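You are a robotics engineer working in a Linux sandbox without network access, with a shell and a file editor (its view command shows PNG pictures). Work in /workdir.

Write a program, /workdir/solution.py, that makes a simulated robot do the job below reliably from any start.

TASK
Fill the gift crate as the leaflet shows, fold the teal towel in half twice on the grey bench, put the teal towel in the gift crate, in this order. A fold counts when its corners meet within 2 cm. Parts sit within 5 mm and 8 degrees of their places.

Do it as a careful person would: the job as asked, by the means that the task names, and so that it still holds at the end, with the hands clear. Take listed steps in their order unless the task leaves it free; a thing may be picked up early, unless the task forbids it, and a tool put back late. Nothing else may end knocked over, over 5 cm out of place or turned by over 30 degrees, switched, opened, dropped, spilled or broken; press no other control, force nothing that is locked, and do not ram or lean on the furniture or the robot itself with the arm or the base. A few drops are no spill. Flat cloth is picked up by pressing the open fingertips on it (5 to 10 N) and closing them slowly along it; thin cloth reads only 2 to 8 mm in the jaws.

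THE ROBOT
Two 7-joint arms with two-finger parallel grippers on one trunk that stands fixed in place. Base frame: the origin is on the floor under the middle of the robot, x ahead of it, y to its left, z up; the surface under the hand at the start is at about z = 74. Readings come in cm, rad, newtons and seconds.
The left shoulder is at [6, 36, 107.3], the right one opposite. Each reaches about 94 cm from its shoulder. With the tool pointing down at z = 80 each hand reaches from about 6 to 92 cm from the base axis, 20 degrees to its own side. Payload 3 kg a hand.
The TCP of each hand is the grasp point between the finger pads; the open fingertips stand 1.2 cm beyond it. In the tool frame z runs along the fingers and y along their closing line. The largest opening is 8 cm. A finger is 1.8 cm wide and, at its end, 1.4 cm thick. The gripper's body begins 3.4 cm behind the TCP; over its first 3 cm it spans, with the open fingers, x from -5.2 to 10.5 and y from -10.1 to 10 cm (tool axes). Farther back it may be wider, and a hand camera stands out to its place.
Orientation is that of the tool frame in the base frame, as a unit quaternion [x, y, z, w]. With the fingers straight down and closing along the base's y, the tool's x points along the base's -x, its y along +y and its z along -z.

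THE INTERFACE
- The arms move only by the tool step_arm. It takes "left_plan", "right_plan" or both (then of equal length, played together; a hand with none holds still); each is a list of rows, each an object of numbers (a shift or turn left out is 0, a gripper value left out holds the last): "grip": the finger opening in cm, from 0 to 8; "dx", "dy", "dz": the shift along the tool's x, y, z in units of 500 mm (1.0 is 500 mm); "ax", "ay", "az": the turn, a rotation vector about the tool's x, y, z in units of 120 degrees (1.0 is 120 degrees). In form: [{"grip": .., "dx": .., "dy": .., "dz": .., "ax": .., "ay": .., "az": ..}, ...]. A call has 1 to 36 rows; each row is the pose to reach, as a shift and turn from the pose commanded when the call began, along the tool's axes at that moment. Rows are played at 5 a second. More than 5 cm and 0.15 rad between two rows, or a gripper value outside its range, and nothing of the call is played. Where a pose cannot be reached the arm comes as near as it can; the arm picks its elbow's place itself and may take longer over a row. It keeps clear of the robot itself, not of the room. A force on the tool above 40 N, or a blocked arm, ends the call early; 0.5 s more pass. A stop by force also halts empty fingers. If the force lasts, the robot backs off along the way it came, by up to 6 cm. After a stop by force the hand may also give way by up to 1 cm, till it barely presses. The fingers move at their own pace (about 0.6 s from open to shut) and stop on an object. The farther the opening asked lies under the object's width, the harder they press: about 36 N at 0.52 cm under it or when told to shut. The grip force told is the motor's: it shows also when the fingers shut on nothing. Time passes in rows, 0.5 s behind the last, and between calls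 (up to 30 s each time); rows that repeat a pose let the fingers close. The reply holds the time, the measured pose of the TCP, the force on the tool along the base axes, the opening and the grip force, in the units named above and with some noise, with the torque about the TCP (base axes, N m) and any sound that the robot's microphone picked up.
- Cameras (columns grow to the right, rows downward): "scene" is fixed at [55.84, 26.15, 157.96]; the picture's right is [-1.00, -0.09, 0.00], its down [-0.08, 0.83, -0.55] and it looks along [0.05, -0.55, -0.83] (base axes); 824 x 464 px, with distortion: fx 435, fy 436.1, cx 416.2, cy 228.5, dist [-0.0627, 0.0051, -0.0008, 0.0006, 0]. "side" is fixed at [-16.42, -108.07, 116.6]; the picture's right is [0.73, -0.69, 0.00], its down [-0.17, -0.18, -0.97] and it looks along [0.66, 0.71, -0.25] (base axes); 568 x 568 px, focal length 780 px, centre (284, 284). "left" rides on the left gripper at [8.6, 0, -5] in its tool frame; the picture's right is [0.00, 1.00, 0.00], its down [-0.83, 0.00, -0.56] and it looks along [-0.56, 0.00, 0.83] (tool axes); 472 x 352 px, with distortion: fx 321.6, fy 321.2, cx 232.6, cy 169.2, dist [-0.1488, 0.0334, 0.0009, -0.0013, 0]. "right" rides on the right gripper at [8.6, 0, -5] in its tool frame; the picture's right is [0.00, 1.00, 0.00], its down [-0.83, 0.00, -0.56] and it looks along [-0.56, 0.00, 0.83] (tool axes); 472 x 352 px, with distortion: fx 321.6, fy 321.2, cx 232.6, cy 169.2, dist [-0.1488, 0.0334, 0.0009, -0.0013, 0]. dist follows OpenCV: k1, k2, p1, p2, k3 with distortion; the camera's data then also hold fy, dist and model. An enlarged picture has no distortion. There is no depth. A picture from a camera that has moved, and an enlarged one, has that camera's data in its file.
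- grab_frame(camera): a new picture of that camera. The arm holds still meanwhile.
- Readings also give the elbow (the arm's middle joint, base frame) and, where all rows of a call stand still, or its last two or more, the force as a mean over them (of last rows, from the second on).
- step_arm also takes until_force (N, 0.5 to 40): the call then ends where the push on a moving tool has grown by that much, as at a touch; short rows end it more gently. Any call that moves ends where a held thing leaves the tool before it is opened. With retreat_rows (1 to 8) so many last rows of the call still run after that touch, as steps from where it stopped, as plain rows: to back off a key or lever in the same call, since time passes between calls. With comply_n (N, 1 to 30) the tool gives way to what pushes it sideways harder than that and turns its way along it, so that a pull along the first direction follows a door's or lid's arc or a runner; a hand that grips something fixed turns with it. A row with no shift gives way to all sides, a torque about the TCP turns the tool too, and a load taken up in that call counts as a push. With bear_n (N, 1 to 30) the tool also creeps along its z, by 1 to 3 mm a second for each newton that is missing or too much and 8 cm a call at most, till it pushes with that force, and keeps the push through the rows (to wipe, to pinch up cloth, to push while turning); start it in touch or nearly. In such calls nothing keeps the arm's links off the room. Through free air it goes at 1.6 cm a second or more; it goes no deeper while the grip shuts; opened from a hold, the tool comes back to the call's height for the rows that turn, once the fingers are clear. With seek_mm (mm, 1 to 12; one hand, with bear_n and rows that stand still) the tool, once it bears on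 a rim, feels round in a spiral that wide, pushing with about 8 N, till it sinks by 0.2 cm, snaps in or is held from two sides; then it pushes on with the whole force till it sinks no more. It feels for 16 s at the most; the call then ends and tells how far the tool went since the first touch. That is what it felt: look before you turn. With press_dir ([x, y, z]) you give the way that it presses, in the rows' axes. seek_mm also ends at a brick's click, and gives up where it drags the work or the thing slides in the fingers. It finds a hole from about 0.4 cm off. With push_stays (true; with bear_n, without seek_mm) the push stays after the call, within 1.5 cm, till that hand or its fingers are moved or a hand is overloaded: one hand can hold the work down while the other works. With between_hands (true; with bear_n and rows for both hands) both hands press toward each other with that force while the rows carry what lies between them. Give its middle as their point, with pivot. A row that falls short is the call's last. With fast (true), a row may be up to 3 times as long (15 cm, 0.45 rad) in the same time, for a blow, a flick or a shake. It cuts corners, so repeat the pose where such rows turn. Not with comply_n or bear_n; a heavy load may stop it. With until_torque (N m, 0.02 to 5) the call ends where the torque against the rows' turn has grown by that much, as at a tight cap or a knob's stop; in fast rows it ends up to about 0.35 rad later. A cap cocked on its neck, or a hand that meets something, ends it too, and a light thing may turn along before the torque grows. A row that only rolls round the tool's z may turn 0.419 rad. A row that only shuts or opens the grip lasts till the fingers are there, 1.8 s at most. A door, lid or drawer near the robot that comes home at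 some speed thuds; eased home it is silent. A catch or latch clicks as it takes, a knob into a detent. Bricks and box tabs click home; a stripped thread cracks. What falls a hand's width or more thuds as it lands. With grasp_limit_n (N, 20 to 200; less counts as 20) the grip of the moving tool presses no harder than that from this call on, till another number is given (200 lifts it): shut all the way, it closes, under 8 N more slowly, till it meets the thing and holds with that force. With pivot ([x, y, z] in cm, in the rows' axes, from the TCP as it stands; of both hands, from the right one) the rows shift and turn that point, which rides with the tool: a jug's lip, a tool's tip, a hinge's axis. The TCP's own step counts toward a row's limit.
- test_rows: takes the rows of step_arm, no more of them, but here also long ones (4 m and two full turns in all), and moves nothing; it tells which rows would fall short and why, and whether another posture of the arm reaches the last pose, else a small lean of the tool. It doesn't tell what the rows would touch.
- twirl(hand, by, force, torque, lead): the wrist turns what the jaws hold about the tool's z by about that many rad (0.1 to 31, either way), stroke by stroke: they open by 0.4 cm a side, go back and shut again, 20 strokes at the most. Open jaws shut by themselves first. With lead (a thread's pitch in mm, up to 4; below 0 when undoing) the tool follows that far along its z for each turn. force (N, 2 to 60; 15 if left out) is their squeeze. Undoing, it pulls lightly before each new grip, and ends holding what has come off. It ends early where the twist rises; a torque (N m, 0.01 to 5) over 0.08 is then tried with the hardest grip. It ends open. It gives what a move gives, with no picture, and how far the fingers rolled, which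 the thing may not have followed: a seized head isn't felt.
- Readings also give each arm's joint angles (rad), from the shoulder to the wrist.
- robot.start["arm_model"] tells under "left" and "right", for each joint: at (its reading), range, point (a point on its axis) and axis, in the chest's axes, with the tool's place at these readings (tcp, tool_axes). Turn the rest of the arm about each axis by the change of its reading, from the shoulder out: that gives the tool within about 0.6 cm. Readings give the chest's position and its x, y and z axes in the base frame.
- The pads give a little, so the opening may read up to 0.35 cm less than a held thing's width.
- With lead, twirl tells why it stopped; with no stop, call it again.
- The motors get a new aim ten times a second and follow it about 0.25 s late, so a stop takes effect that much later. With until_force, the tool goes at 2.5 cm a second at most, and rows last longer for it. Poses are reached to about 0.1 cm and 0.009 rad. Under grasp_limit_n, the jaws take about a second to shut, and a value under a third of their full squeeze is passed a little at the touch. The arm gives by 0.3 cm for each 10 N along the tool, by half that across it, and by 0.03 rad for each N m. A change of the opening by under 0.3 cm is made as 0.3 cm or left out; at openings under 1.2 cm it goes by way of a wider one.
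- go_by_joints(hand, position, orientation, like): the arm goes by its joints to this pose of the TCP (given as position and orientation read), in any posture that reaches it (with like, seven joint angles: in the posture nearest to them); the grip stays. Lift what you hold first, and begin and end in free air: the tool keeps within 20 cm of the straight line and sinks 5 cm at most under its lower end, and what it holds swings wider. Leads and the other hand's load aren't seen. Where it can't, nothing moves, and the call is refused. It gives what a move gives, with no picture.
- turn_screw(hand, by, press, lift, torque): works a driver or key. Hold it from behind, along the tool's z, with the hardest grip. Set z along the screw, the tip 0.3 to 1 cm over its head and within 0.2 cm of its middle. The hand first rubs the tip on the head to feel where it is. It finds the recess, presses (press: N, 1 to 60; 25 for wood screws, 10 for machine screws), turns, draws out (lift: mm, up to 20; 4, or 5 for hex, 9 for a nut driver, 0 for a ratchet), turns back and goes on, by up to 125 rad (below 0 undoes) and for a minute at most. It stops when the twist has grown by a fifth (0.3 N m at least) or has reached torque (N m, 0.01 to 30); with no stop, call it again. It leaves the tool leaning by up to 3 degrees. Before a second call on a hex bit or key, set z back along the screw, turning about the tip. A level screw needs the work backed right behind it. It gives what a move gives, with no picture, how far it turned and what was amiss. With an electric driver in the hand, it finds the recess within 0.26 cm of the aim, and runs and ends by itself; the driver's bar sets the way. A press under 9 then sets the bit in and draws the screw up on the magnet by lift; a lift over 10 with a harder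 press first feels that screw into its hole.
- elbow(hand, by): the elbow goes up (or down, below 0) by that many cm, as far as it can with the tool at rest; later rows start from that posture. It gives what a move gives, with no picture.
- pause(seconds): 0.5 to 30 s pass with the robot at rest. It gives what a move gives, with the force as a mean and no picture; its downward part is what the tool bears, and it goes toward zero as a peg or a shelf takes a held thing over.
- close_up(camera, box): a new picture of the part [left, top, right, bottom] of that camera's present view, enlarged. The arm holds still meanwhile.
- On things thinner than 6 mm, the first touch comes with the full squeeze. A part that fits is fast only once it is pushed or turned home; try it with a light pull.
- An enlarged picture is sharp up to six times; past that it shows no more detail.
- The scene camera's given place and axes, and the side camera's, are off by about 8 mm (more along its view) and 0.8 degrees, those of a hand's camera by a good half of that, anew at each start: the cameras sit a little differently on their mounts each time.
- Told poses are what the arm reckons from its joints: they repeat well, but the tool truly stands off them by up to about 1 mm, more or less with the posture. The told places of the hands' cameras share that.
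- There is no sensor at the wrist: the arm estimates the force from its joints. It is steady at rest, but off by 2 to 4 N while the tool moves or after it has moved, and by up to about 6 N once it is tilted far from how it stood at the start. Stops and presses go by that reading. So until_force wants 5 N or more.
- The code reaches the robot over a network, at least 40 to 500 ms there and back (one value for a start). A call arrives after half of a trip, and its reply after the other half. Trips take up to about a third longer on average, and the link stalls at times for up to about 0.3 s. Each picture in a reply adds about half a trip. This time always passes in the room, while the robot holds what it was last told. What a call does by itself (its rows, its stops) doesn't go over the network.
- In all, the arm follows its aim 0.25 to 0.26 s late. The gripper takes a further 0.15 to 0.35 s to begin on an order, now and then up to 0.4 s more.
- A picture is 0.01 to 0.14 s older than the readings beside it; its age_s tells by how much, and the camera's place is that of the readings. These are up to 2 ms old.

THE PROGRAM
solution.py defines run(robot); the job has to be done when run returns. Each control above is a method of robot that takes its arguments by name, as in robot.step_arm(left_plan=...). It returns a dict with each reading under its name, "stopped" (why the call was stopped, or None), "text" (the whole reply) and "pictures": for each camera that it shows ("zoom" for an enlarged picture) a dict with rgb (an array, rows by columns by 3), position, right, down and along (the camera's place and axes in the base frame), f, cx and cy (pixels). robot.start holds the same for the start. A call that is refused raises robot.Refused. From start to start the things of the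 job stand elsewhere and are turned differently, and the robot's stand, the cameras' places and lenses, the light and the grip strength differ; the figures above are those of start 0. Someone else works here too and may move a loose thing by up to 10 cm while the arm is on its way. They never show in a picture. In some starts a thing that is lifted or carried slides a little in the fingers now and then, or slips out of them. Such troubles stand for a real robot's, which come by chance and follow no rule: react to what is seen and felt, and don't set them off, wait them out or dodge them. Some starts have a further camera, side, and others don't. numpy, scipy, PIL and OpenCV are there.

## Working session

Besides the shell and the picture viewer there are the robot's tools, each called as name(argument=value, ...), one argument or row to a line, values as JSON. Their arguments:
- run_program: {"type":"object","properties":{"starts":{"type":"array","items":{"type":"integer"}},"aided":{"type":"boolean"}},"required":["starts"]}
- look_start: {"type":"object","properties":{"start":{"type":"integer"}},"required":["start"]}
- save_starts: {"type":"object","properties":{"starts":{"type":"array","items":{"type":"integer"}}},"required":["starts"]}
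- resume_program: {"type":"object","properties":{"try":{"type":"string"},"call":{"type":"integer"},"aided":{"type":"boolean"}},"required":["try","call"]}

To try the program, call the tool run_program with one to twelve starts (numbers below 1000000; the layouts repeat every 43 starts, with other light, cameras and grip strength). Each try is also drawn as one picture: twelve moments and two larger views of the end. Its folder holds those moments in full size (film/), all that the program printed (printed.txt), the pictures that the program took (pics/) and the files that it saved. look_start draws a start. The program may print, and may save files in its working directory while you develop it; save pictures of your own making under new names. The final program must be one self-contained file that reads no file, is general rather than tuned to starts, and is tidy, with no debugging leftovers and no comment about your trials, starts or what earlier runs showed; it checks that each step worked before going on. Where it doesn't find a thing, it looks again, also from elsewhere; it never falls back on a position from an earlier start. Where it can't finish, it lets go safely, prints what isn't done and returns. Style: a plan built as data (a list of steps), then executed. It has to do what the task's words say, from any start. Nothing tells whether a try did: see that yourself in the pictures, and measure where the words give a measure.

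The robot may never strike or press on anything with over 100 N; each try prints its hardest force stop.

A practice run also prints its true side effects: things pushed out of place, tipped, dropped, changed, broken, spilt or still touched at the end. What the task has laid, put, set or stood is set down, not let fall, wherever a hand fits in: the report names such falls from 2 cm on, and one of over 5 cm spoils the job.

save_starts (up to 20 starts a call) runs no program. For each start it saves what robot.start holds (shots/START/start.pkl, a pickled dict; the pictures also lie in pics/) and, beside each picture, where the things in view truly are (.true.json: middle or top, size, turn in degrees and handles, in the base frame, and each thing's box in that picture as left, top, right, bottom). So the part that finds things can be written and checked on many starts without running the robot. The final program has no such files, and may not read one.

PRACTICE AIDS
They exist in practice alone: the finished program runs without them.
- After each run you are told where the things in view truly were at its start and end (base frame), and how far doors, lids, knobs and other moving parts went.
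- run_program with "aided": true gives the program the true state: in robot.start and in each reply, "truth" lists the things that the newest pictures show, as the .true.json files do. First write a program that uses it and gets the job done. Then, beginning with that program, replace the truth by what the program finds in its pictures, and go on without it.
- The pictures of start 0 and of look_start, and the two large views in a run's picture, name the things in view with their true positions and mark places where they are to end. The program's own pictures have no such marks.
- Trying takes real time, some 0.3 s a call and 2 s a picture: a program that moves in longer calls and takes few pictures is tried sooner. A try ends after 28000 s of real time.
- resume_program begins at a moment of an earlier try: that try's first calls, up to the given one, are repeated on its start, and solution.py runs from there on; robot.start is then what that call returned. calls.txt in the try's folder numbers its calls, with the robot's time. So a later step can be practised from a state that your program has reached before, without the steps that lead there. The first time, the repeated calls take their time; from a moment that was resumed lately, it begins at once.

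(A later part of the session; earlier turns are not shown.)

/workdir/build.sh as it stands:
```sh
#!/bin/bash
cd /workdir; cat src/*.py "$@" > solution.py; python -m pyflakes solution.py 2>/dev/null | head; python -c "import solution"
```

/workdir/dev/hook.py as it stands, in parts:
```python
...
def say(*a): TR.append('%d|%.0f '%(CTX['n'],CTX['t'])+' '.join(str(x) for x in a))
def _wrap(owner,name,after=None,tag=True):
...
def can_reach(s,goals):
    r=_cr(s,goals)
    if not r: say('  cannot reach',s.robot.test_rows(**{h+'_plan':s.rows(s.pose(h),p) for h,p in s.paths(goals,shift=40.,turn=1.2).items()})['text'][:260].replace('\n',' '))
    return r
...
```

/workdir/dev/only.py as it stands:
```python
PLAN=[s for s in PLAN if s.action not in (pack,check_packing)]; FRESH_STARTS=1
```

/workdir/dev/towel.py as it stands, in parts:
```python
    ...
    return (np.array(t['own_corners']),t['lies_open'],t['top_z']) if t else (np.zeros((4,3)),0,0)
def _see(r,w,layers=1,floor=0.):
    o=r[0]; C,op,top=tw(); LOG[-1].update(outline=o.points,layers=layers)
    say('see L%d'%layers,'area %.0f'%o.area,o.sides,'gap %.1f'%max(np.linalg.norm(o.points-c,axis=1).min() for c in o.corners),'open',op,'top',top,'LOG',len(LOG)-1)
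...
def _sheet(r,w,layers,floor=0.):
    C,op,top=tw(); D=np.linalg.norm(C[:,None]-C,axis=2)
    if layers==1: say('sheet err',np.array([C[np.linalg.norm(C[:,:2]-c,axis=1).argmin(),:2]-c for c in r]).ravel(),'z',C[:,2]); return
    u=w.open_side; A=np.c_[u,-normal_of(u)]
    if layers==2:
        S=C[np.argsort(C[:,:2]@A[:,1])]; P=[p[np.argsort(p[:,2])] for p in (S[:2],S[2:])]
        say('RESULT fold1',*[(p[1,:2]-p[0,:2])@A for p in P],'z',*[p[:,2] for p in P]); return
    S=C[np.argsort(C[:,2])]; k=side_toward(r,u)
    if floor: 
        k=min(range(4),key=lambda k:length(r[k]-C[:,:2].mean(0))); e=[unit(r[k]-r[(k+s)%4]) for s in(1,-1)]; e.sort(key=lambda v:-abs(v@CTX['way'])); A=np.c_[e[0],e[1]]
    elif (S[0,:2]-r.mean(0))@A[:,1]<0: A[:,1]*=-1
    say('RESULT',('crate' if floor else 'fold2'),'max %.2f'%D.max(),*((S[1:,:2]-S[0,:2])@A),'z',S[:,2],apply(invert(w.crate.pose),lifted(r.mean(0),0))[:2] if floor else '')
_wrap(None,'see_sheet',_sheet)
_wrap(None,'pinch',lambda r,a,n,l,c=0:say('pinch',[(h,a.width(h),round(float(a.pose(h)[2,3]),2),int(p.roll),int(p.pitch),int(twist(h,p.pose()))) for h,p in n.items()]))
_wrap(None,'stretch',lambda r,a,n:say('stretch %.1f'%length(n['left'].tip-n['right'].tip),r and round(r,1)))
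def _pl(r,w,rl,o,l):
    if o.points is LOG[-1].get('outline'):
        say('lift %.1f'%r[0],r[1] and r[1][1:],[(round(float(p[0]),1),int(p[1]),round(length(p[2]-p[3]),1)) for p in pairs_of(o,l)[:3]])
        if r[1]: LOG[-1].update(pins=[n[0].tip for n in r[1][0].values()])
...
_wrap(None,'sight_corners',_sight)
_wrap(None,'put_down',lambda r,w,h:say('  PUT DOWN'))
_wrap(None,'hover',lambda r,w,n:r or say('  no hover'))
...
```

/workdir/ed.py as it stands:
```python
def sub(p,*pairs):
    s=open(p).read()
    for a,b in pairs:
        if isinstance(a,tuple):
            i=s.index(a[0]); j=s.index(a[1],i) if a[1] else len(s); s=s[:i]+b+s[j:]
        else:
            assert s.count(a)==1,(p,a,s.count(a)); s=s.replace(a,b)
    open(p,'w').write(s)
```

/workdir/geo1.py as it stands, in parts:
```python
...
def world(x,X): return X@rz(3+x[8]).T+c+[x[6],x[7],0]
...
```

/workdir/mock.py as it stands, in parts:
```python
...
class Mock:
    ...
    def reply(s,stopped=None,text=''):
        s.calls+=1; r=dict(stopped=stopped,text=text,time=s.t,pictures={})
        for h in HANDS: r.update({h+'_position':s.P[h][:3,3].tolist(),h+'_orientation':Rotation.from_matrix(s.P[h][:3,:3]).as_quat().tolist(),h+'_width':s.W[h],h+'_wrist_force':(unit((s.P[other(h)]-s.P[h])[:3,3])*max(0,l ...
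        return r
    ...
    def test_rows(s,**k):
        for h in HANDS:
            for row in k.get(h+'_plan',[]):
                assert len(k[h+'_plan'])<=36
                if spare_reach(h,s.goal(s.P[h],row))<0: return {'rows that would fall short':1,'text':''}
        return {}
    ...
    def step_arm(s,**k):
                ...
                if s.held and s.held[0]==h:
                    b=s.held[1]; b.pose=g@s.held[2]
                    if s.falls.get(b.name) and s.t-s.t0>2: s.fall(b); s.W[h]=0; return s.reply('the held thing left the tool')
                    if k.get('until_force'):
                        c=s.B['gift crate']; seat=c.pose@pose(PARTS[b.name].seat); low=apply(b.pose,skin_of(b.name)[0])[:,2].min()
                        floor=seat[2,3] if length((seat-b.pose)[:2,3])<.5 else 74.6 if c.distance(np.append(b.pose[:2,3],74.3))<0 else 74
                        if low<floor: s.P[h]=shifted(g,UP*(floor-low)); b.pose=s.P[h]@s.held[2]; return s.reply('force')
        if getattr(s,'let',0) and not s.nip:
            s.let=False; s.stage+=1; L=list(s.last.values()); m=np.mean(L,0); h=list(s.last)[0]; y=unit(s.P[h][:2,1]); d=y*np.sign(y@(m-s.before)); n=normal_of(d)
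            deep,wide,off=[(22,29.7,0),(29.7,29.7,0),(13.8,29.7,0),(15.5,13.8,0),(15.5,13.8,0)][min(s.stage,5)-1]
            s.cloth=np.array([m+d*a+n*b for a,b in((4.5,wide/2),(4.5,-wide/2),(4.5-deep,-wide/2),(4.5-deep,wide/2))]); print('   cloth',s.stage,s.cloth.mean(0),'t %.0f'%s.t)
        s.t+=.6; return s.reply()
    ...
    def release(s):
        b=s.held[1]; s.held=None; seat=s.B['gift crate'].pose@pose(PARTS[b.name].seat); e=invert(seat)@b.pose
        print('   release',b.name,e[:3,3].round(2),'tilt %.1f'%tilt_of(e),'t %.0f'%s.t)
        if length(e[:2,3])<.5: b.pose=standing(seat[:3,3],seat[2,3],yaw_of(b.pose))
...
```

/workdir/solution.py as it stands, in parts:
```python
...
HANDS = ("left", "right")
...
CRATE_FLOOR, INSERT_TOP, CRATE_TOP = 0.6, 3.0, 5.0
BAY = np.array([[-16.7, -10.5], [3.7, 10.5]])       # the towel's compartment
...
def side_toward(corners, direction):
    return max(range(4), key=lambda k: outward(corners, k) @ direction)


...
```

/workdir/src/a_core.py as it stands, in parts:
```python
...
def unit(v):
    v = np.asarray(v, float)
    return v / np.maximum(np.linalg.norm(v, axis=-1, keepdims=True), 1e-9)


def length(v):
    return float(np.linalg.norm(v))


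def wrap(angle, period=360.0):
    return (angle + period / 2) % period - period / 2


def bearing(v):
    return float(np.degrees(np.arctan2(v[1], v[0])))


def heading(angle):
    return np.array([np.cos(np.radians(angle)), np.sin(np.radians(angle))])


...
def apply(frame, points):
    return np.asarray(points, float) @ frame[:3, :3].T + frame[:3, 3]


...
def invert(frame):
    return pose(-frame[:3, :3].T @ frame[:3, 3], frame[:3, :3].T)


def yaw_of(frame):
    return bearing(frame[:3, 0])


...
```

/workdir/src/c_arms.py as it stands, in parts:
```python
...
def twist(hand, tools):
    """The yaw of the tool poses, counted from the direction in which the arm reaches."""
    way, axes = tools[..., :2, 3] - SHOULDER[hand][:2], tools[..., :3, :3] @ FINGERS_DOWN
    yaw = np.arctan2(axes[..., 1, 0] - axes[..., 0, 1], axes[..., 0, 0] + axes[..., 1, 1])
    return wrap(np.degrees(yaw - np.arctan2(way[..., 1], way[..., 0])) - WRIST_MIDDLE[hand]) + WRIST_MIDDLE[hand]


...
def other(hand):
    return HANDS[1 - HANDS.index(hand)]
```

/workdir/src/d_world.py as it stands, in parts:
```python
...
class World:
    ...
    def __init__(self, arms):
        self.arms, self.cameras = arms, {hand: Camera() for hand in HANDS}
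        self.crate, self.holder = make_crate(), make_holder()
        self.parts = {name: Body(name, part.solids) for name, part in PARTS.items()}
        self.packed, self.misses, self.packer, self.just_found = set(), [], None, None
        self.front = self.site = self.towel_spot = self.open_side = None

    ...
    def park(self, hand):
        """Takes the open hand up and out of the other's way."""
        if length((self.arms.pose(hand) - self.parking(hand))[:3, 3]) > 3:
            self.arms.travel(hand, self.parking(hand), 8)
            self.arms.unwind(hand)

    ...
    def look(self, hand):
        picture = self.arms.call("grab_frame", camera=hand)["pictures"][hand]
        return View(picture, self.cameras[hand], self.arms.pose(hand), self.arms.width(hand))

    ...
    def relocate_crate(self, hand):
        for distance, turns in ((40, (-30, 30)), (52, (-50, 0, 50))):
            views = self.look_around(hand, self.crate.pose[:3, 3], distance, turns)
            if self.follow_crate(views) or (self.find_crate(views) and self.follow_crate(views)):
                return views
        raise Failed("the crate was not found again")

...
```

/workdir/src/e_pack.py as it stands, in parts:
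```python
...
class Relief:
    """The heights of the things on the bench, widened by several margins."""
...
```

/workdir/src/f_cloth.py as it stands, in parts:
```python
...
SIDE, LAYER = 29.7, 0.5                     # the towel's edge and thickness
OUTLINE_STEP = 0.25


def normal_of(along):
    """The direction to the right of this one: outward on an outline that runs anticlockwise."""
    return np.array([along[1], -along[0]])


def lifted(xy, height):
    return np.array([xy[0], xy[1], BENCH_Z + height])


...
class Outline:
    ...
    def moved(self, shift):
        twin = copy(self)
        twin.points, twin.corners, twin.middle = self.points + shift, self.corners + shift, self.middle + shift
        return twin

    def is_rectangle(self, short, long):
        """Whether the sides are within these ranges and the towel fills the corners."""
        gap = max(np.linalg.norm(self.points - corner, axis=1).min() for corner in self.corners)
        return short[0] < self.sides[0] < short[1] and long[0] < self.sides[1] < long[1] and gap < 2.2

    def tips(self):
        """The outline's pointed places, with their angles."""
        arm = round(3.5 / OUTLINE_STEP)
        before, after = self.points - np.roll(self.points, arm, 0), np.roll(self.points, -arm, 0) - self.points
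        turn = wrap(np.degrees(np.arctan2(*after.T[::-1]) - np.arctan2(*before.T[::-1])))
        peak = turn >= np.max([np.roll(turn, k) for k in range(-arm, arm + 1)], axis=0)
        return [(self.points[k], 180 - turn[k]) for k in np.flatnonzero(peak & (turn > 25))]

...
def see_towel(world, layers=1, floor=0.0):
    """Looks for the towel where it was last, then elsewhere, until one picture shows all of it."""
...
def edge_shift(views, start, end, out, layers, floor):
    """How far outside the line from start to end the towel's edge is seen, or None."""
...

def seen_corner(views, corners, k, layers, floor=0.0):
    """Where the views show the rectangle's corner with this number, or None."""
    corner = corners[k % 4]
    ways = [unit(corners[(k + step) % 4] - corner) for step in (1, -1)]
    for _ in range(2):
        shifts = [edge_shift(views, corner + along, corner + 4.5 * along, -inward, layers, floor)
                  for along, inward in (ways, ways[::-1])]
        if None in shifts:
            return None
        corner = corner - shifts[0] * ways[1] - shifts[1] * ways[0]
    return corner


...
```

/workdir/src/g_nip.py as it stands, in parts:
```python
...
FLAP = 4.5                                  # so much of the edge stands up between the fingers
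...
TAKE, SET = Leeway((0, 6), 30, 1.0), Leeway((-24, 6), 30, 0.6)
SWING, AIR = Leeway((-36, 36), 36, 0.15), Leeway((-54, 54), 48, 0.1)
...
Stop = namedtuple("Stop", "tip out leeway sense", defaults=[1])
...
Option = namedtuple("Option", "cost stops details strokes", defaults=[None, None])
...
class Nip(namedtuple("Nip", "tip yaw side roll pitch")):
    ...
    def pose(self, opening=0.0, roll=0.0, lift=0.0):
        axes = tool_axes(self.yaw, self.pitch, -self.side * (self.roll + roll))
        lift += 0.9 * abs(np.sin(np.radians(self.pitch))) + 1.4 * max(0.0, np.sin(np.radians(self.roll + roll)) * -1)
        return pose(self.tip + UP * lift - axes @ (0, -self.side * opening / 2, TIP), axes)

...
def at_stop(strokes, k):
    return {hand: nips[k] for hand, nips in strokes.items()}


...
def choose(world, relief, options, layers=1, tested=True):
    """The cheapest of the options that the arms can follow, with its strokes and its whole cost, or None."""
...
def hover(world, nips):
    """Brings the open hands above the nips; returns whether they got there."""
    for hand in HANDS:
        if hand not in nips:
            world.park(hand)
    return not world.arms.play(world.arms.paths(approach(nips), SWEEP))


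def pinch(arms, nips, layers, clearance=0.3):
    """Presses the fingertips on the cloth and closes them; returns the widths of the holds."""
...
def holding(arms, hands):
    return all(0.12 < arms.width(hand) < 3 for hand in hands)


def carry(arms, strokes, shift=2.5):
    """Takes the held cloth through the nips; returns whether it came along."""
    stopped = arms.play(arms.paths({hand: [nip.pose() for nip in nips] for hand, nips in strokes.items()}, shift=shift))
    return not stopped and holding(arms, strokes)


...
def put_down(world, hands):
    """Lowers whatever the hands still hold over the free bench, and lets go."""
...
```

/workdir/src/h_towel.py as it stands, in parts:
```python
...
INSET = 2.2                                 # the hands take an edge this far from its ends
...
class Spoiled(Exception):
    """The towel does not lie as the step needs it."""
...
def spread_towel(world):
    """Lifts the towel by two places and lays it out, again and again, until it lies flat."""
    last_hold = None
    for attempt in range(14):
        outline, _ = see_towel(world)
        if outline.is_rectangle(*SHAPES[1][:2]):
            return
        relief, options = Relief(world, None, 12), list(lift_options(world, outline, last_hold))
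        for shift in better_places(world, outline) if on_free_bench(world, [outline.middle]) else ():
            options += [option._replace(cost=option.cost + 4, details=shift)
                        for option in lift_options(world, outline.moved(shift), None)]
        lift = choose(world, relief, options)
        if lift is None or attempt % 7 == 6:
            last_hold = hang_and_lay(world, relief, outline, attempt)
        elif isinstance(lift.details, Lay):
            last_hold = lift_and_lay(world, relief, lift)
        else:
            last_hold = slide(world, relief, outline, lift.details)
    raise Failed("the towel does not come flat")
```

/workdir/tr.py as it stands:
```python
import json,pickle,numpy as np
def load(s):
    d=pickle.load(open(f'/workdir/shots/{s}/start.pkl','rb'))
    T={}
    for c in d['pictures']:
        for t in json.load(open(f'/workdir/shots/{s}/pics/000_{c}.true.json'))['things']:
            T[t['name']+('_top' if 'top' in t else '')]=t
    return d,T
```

```bash
cd /workdir && cat > src/i_fold.py <<'E'
# ---------------------------------------------------------------- folding the towel and putting it away

# Folding: the share of the way across, and the height of the fingertips.
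FOLD_PATH = ((0.0, 2.8), (0.15, 6.8), (0.5, 11.3), (0.8, 7.8), (0.95, 4.0))
BEYOND = {1: -0.6, 2: 0.7}                  # layers: how much farther than the mirror image the fingers go
SKEW = 1.0                                  # the second fold pushes its inner layer out, so the first sets it back
# Lifting the folded towel until it hangs, and laying it down: how far back from where it lies, and how high.
RAISE_PATH = ((1.0, 5.8), (6.0, 12.8), (10.0, 19.0), (10.0, 25.0))
LOWER_PATH = ((9.5, 25.0), (9.5, 13.5), (6.5, 9.2), (2.0, 5.2), (0.0, 2.0))
THINNEST_HOLD = {1: 0.12, 2: 0.62, 4: 1.2}  # layers: what the fingers read with all of them in between
# A hand takes the edge at one corner and lands by another; aside is its place from there along the edge.
Hold = namedtuple("Hold", "corner landing aside")


def see_sheet(world, layers, floor=0.0):
    """The corners of the towel, anticlockwise, if it lies as a neat rectangle of so many layers."""
    outline, view = see_towel(world, layers, floor)
    if not outline.is_neat(layers):
        raise Spoiled(f"the towel does not lie neatly in {layers} layers")
    seen = [seen_corner(view, outline.corners, k, layers, floor) for k in range(4)]
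    return np.array([rough if corner is None else corner for rough, corner in zip(outline.corners, seen)])


def outward(corners, k):
    """The outward direction of the side that begins at this corner."""
    return normal_of(unit(corners[(k + 1) % 4] - corners[k % 4]))


def on_free_bench(world, points):
    x, y, _ = apply(invert(world.front), [lifted(point, 0) for point in points]).T
    return x.min() > 2.5 and y.min() > 13.5 and y.max() < 62


def fold_stops(corners, k, hold, layers, drag):
    """The stops that take this side to the opposite one, after pulling the towel some way along."""
    out, far = outward(corners, k), outward(corners, k + 2)
    pin = corners[hold.corner] - FLAP * out - hold.aside * normal_of(out)
    landing = corners[hold.landing] + (BEYOND[layers] - FLAP) * far + hold.aside * normal_of(far) + drag * out
    start = pin + drag * out
    stops = [Stop(lifted(pin, 0.4 * layers), bearing(out), TAKE), Stop(lifted(pin, 2.0), bearing(out), SET)]
    stops += [Stop(lifted(start + (landing - start) * share, z), bearing(out), SWING) for share, z in FOLD_PATH]
    return stops + [Stop(lifted(landing, 0.6 + 0.9 * layers), bearing(far), SET, -1)]


def fold_holds(world, corners, layers, open_side):
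    """The sides that can be folded over, with the hands' holds."""
    for k in range(4):
        ends = [(k, (k - 1) % 4), ((k + 1) % 4, (k + 2) % 4)]
        along = -normal_of(outward(corners, k))
        if layers == 1:
            holds = [Hold(*ends[0], INSET), Hold(*ends[1], -INSET)]
            for way in (1, -1):
                if way * along @ world.site[:2, 1] < 0.6:
                    yield k, dict(zip(HANDS, holds[::way]))
        elif abs(along @ open_side) > 0.7 and (world.skew is None or outward(corners, k) @ world.skew < 0):
            way = 1 if along @ open_side < 0 else -1
            inset = length(corners[ends[0][0]] - corners[ends[1][0]]) / 2 - 1.0
            for hand in HANDS:
                yield k, {hand: Hold(*ends[way < 0], way * inset)}


def fold_options(world, relief, corners, layers, open_side):
    """The ways to fold the towel, each with its corners afterwards and the direction of its open side."""
    stowing = {}
    for (k, holds), drag in product(fold_holds(world, corners, layers, open_side), (0, 4, 8, 12)):
        out = outward(corners, k)
        folded = corners + drag * out
        for near, far in ((k, k - 1), ((k + 1) % 4, (k + 2) % 4)):
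            folded[near] = (folded[near] + folded[far]) / 2
        if not on_free_bench(world, folded):
            continue
        if layers == 2 and (k, drag) not in stowing:
            later = choose(world, relief, stow_options(world, folded, -out), 4, False)
            stowing[k, drag] = later.cost if later else 20
        cost = drag / 3 + (1 + out @ world.site[:2, 0] if layers == 1 else stowing[k, drag])
        stops = {hand: fold_stops(corners, k, hold, layers, drag) for hand, hold in holds.items()}
        yield Option(cost, stops, (folded, outward(corners, k + 2)))


def sight_edge(world, stops, edge, layers):
    """How the hands must shift for the towel's edge to be so far beyond their stops, or None if it is not near."""
    views, shifts = [world.look(hand) for hand in stops], {}
    for hand, stop in stops.items():
        out = heading(stop.out)
        spot = stop.tip[:2] + edge * out
        shift = edge_shift(views, spot - 2 * normal_of(out), spot + 2 * normal_of(out), out, layers, 0.0)
        if shift is None:
            return None
        shifts[hand] = shift * out
    return shifts


def take_edge(world, option, layers):
    """Pinches all layers at the option's first stops; returns its strokes, shifted to where the edge was, or None."""
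    arms = world.arms
    shifts = hover(world, at_stop(option.strokes, 0)) and sight_edge(world, at_stop(option.stops, 0), FLAP, layers)
    if not shifts:
        return None
    strokes = {hand: [nip.moved(shifts[hand]) for nip in nips] for hand, nips in option.strokes.items()}
    nips = at_stop(strokes, 0)
    if pinch(arms, nips, layers).min() > THINNEST_HOLD[layers] and holding(arms, nips):
        return strokes
    release(arms, nips)
    return None


def fold_towel(world, layers):
    """Folds the towel, which lies in so many layers, in half."""
    arms = world.arms
    for _ in range(4):
        corners, relief = see_sheet(world, layers), Relief(world, None, 12)
        fold = choose(world, relief, fold_options(world, relief, corners, layers, world.open_side), layers)
        if fold is None:
            raise Spoiled("the towel cannot be folded where it lies")
        (folded, far), skew = fold.details, np.zeros(2)
        if layers == 1:
            world.skew = None
            second = choose(world, relief, fold_options(world, relief, folded, 2, far), 2, False)
            skew = world.skew = SKEW * (second.details[1] if second else normal_of(far))
        strokes = take_edge(world, fold, layers)
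        if strokes is None:
            continue
        if carry(arms, {hand: nips[1:-2] for hand, nips in strokes.items()}, 2.0):
            shifts = sight_edge(world, at_stop(fold.stops, -1), FLAP - BEYOND[layers], layers)
            landing = {hand: [nip.moved(shifts[hand] + skew if shifts else skew) for nip in nips[-2:]]
                       for hand, nips in (fold.strokes if shifts else strokes).items()}
            if carry(arms, landing, 1.5):
                release(arms, at_stop(landing, -1))
                world.open_side, world.towel_spot = far, folded.mean(0)
                return
        put_down(world, strokes)
    raise Spoiled("the towel's edge cannot be taken")


def stow_options(world, corners, open_side):
    """The ways to take the folded towel by its open end and lay it in the middle of its bay."""
    k = max(range(4), key=lambda k: outward(corners, k) @ open_side)
    out = outward(corners, k)
    pin = (corners[k] + corners[(k + 1) % 4]) / 2 - FLAP * out
    bay, reach = apply(world.crate.pose, (*BAY.mean(0), 0))[:2], (pin - corners.mean(0)) @ out
    for hand, turn in product(HANDS, (90, 180, 270)):
        way = yaw_of(world.crate.pose) + turn
        stops = [Stop(lifted(pin, 1.5), bearing(out), TAKE)]
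        stops += [Stop(lifted(pin - back * out, z), bearing(out), SWING) for back, z in RAISE_PATH]
        stops += [Stop(lifted(bay + (reach - back) * heading(way), z + CRATE_FLOOR), way, SWING if back else SET)
                  for back, z in LOWER_PATH]
        yield Option(abs(wrap(way - bearing(out))) / 120, {hand: stops})


def stow_towel(world):
    """Carries the folded towel into the crate."""
    arms = world.arms
    world.park(other(world.packer))
    world.relocate_crate(world.packer)
    for _ in range(4):
        corners = see_sheet(world, 4)
        stowing = choose(world, Relief(world, None, 12), stow_options(world, corners, world.open_side), 4)
        if stowing is None:
            raise Spoiled("the folded towel cannot be taken where it lies")
        strokes = take_edge(world, stowing, 4)
        if strokes is None:
            continue
        (hand, raising), (_, lowering) = *strokes.items(), *stowing.strokes.items()
        if not (carry(arms, {hand: raising[1:5] + lowering[5:6]}) and carry(arms, {hand: lowering[6:]}, 1.5)):
            put_down(world, [hand])
            raise Spoiled("the towel slipped on the way")
        release(arms, {hand: lowering[-1]}, FLAP)
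        world.towel_spot = apply(world.crate.pose, (*BAY.mean(0), 0))[:2]
        return
    raise Spoiled("the folded towel cannot be taken")


def check_towel(world):
    corners = see_sheet(world, 4, CRATE_FLOOR)
    inside = apply(invert(world.crate.pose), [lifted(corner, 0) for corner in corners])[:, :2]
    if (inside < BAY[0] - 0.5).any() or (inside > BAY[1] + 0.5).any():
        raise Spoiled("the towel does not lie inside the crate")


E
python - <<'E'
from ed import sub
sub('src/f_cloth.py',(("    def is_rectangle","    def tips"),'''    def is_neat(self, layers):
        """Whether the towel is the rectangle that it makes in so many layers."""
        (short, long), (least, most, fill) = self.sides, SHAPES[layers]
        gap = max(np.linalg.norm(self.points - corner, axis=1).min() for corner in self.corners)
        return (least < self.sides).all() and (self.sides < most).all() and self.area > fill * short * long and gap < 2.2

'''),
("OUTLINE_STEP = 0.25\n","""OUTLINE_STEP = 0.25
# layers: the least and the most for the towel's two sides, and how much of that rectangle it fills
SHAPES = {1: ((28.9, 29.0), (31.0, 31.2), 0.938), 2: ((13.4, 29.0), (15.7, 32.3), 0.88), 4: ((13.4, 13.8), (16.2, 17.2), 0.85)}
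"""),
("def seen_corner(views,","def seen_corner(view,"),("Where the views show the rectangle's","Where the view shows the rectangle's"),("edge_shift(views, corner + along","edge_shift([view], corner + along"))
sub('src/h_towel.py',("outline.is_rectangle(*SHAPES[1][:2])","outline.is_neat(1)"))
sub('src/d_world.py',("self.open_side = None","self.open_side = self.skew = None"))
sub('dev/towel.py',("; k=side_toward(r,u)",""),
("int(twist(h,p.pose()))) for h,p in n.items()]))","int(twist(h,p.pose()))) for h,p in n.items()]))"),
(("def _pl(","_wrap(None,'put_down'"),'''def _ch(r,w,rl,o,layers=1,tested=True):
    if not tested: return
    if not r: say('no option'); return
    d=r.details; n=r.strokes
    say('chose %.1f'%r.cost,tuple(d) if isinstance(d,Lay) else 'far %.0f'%bearing(d[1]) if isinstance(d,tuple) else d,[(h[0],s[0].side,int(s[-1].roll),int(s[-1].pitch),int(r.stops[h][-1].out)) for h,s in n.items()],
        'drag %.0f'%length(d[0].mean(0)-LOG[-1]['outline'].mean(0)-d[1]*7.4) if isinstance(d,tuple) and not isinstance(d,Lay) else '')
    LOG[-1].update(pins=[s[0].tip for s in n.values()])
_wrap(None,'choose',_ch)
_wrap(None,'slide',lambda r,w,rl,o,s:say('  slid',s))
_wrap(Arms,'unwind',lambda r,a,h:abs(a.readings[h+'_joint angles'][2])>.35 and say('  still wound',h),False)
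_wrap(None,'sight_edge',lambda r,w,s,e,l:say('  unseen edge LOG',len(LOG)) if r is None else say('sight',[round(float(r[h]@heading(s[h].out)),2) for h in s]))
'''),
("def _see(r","def _see(r"))
sub('dev/hook.py',("[:260]","[:130]"),("    if not r: say('  cannot reach'","    if not r: say('  cannot'"))
sub('mock.py',("h+'_elbow':0}","h+'_elbow':0,h+'_joint angles':[0]*7}"),("s.let=False; s.stage+=1;","s.let=False; s.before=getattr(s,'before',np.zeros(2)); s.stage+=1;"),
("                assert len(k[h+'_plan'])<=36","                assert len(k[h+'_plan'])<=36,len(k[h+'_plan'])"))
E
./build.sh dev/hook.py dev/towel.py dev/only.py; for s in 11 17; do (mkdir -p m$s; cd m$s; mkdir -p v; PYTHONPATH=.. timeout 500 python ../mock.py $s 2>&1 | tail -n 4 | cut -c1-200; cut -c1-150 trace.txt | head -40 )  > m$s.out & done; wait; cat m11.out m17.out
```

```text
Traceback (most recent call last):
  File "/workdir/m11/../mock.py", line 2, in <module>
    import sys,time,numpy as np,cv2,pickle
ModuleNotFoundError: No module named 'cv2'
Traceback (most recent call last):
  File "/workdir/m17/../mock.py", line 2, in <module>
    import sys,time,numpy as np,cv2,pickle
ModuleNotFoundError: No module named 'cv2'cut: trace.txt: No such file or directory
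cut: trace.txt: No such file or directory
```

```bash
cd /workdir && rm -rf m11 m17 m11.out m17.out; sed -i "s#'shots/#'/workdir/shots/#g; s#f'shots/#f'/workdir/shots/#g" tr.py; cat > mk.sh <<'E'
#!/bin/bash
# mk.sh LINES start...
n=$1; shift
for s in "$@"; do (mkdir -p /tmp/m$s/v; cd /tmp/m$s; OMP_NUM_THREADS=1 timeout 550 python /workdir/mock.py $s 2>&1 | grep -v cloth | tail -n 3 | cut -c1-200; grep -v -e 'sheet err' -e RESULT -e stock -e sight trace.txt | cut -d' ' -f2- | sed 's/open.*//' | cut -c1-130 | head -$n )  > /tmp/m$s.out & done; wait
for s in "$@"; do echo == $s; cat /tmp/m$s.out; done
E
chmod +x mk.sh; ./mk.sh 24 11 17
```

```text
== 11
Stopped: the towel does not come flat. Not done: spread the towel; fold the towel in half; fold it in half again; put the towel in the crate; check the towel in the crate
calls 419 pics 45 30s
see L1 area 192 [13.83 22.82] gap 7.9 
site [23. 37.] 0 front [ 41.61 -19.5 ] -0.0 [True, True]
see L1 area 191 [13.85 22.76] gap 7.8 
chose -11.1 (-1, 1, 1.0) [('l', 1, 0, 0, 179), ('r', -1, 0, 0, 179)] 
pinch [('left', 0.5, 76.97, 0, 0, -22), ('right', 0.5, 76.97, 0, 0, 101)]
stretch 18.6 25.1
see L1 area 642 [22.  29.6] gap 0.3 
chose -21.0 (-1, 1, 6.0) [('l', 1, 0, 0, 179), ('r', -1, 0, 0, 179)] 
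pinch [('left', 0.5, 76.97, 0, 0, -84), ('right', 0.5, 76.97, 0, 0, 55)]
stretch 24.8 24.9
see L1 area 868 [29.52 29.6 ] gap 0.3 
see L1 area 868 [29.6 29.6] gap 0.3 
chose 0.5 far 0 [('l', -1, 0, 0, 0), ('r', 1, -12, 6, 0)] drag 0
pinch [('left', 0.5, 75.87, 0, 0, -82), ('right', 0.5, 75.87, 0, 0, 49)]
see L2 area 395 [13.6 29.6] gap 0.3 
chose 0.3 far 90 [('l', -1, 0, 0, 90)] drag 0
pinch [('left', 0.9, 76.22, 0, 0, 22)]
  RELOCATED crate
see L4 area 196 [13.2  14.96] gap 0.2 
see L1 area 213 [13.84 15.6 ] gap 0.3 
chose -8.0 (-1, -1, 1.0) [('l', -1, 0, 0, 179), ('r', 1, 0, 0, 179)] 
pinch [('left', 1.5, 76.97, 0, 0, -127), ('right', 1.5, 77.19, 0, 18, 7)]
stretch 16.0 24.9
see L1 area 214 [13.92 15.52] gap 0.2 
== 17
Stopped: the towel does not come flat. Not done: spread the towel; fold the towel in half; fold it in half again; put the towel in the crate; check the towel in the crate
calls 317 pics 31 48s
  SHORT []
  SHORT []
see L1 area 190 [13.78 22.61] gap 7.7 
site [18. 33.] -0 front [ 56.31 -19.58] 1.5 [True, True]
see L1 area 190 [13.78 22.77] gap 7.8 
chose -5.0 (-1, -1, 1.0) [('l', -1, 0, 0, 181), ('r', 1, 0, 6, 181)] 
pinch [('left', 0.5, 76.97, 0, 0, -65), ('right', 0.5, 77.02, 6, 6, 70)]
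stretch 15.4 24.9
see L1 area 641 [21.99 29.67] gap 0.3 
chose -13.6 [4.55 0.09] [('l', -1, 0, 0, 181), ('r', 1, 0, 0, 181)] 
chose 0.1 None [('l', -1, 0, 6, 225)] 
pinch [('left', 0.5, 78.17, 0, 0, -29)]
  slid [4.55 0.09]
see L1 area 846 [29.61 29.66] gap 4.4 
chose -17.0 (-1, -1, 1.0) [('l', -1, 0, 0, 181), ('r', 1, 0, 0, 181)] 
pinch [('left', 0.5, 76.97, 0, 0, -126), ('right', 0.5, 76.97, 0, 0, 5)]
stretch 25.0 25.0
see L1 area 411 [14.03 30.03] gap 0.4 
chose -17.6 (-1, 1, 1.0) [('l', 1, 0, 0, 181), ('r', -1, 0, 0, 181)] 
pinch [('left', 0.9, 76.97, 0, 0, -79), ('right', 0.9, 76.97, 0, 0, 60)]
stretch 25.2 25.1
see L1 area 213 [13.98 15.74] gap 0.3 
chose -5.3 (-1, -1, 1.0) [('l', -1, 0, 0, 181), ('r', 1, 0, 0, 181)] 
pinch [('left', 1.5, 77.06, 0, 6, -121), ('right', 1.5, 77.06, 0, 6, 4)]
```

```bash
cd /workdir && sed -i 's/2: ((13.4, 29.0)/2: ((13.0, 29.0)/; s/4: ((13.4, 13.8)/4: ((13.0, 13.5)/' src/f_cloth.py && sed -i 's/FRESH_STARTS=1/FRESH_STARTS=0/' dev/only.py && ./build.sh dev/hook.py dev/towel.py dev/only.py && ./mk.sh 0 11 29
cat > tt.sh <<'E'
#!/bin/bash
# tt.sh RUN : compact towel traces
for d in /workdir/runs/$1*; do echo "== $(basename $d)"; grep -v -e 'stock' -e RELOC -e 'sheet err' -e '^.*end$' -e "SHORT \[\]" $d/trace.txt | cut -d' ' -f2- | sed -e 's/see L/L/; s/area //; s/ gap.*LOG /#/; s/RESULT //' -e "s/[][(),']//g; s/left/l/g; s/right/r/g; s/  */ /g" | grep -e "${2:-.}" | cut -c1-${3:-95} | tr '\n' ';' | cut -c1-${4:-1500}; echo; done
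E
chmod +x tt.sh
```

```text
== 11
Stopped: the towel does not lie neatly in 4 layers. Not done: check the towel in the crate
calls 132 pics 33 14s
== 29
Stopped: the towel does not lie neatly in 4 layers. Not done: check the towel in the crate
calls 134 pics 33 18s
```

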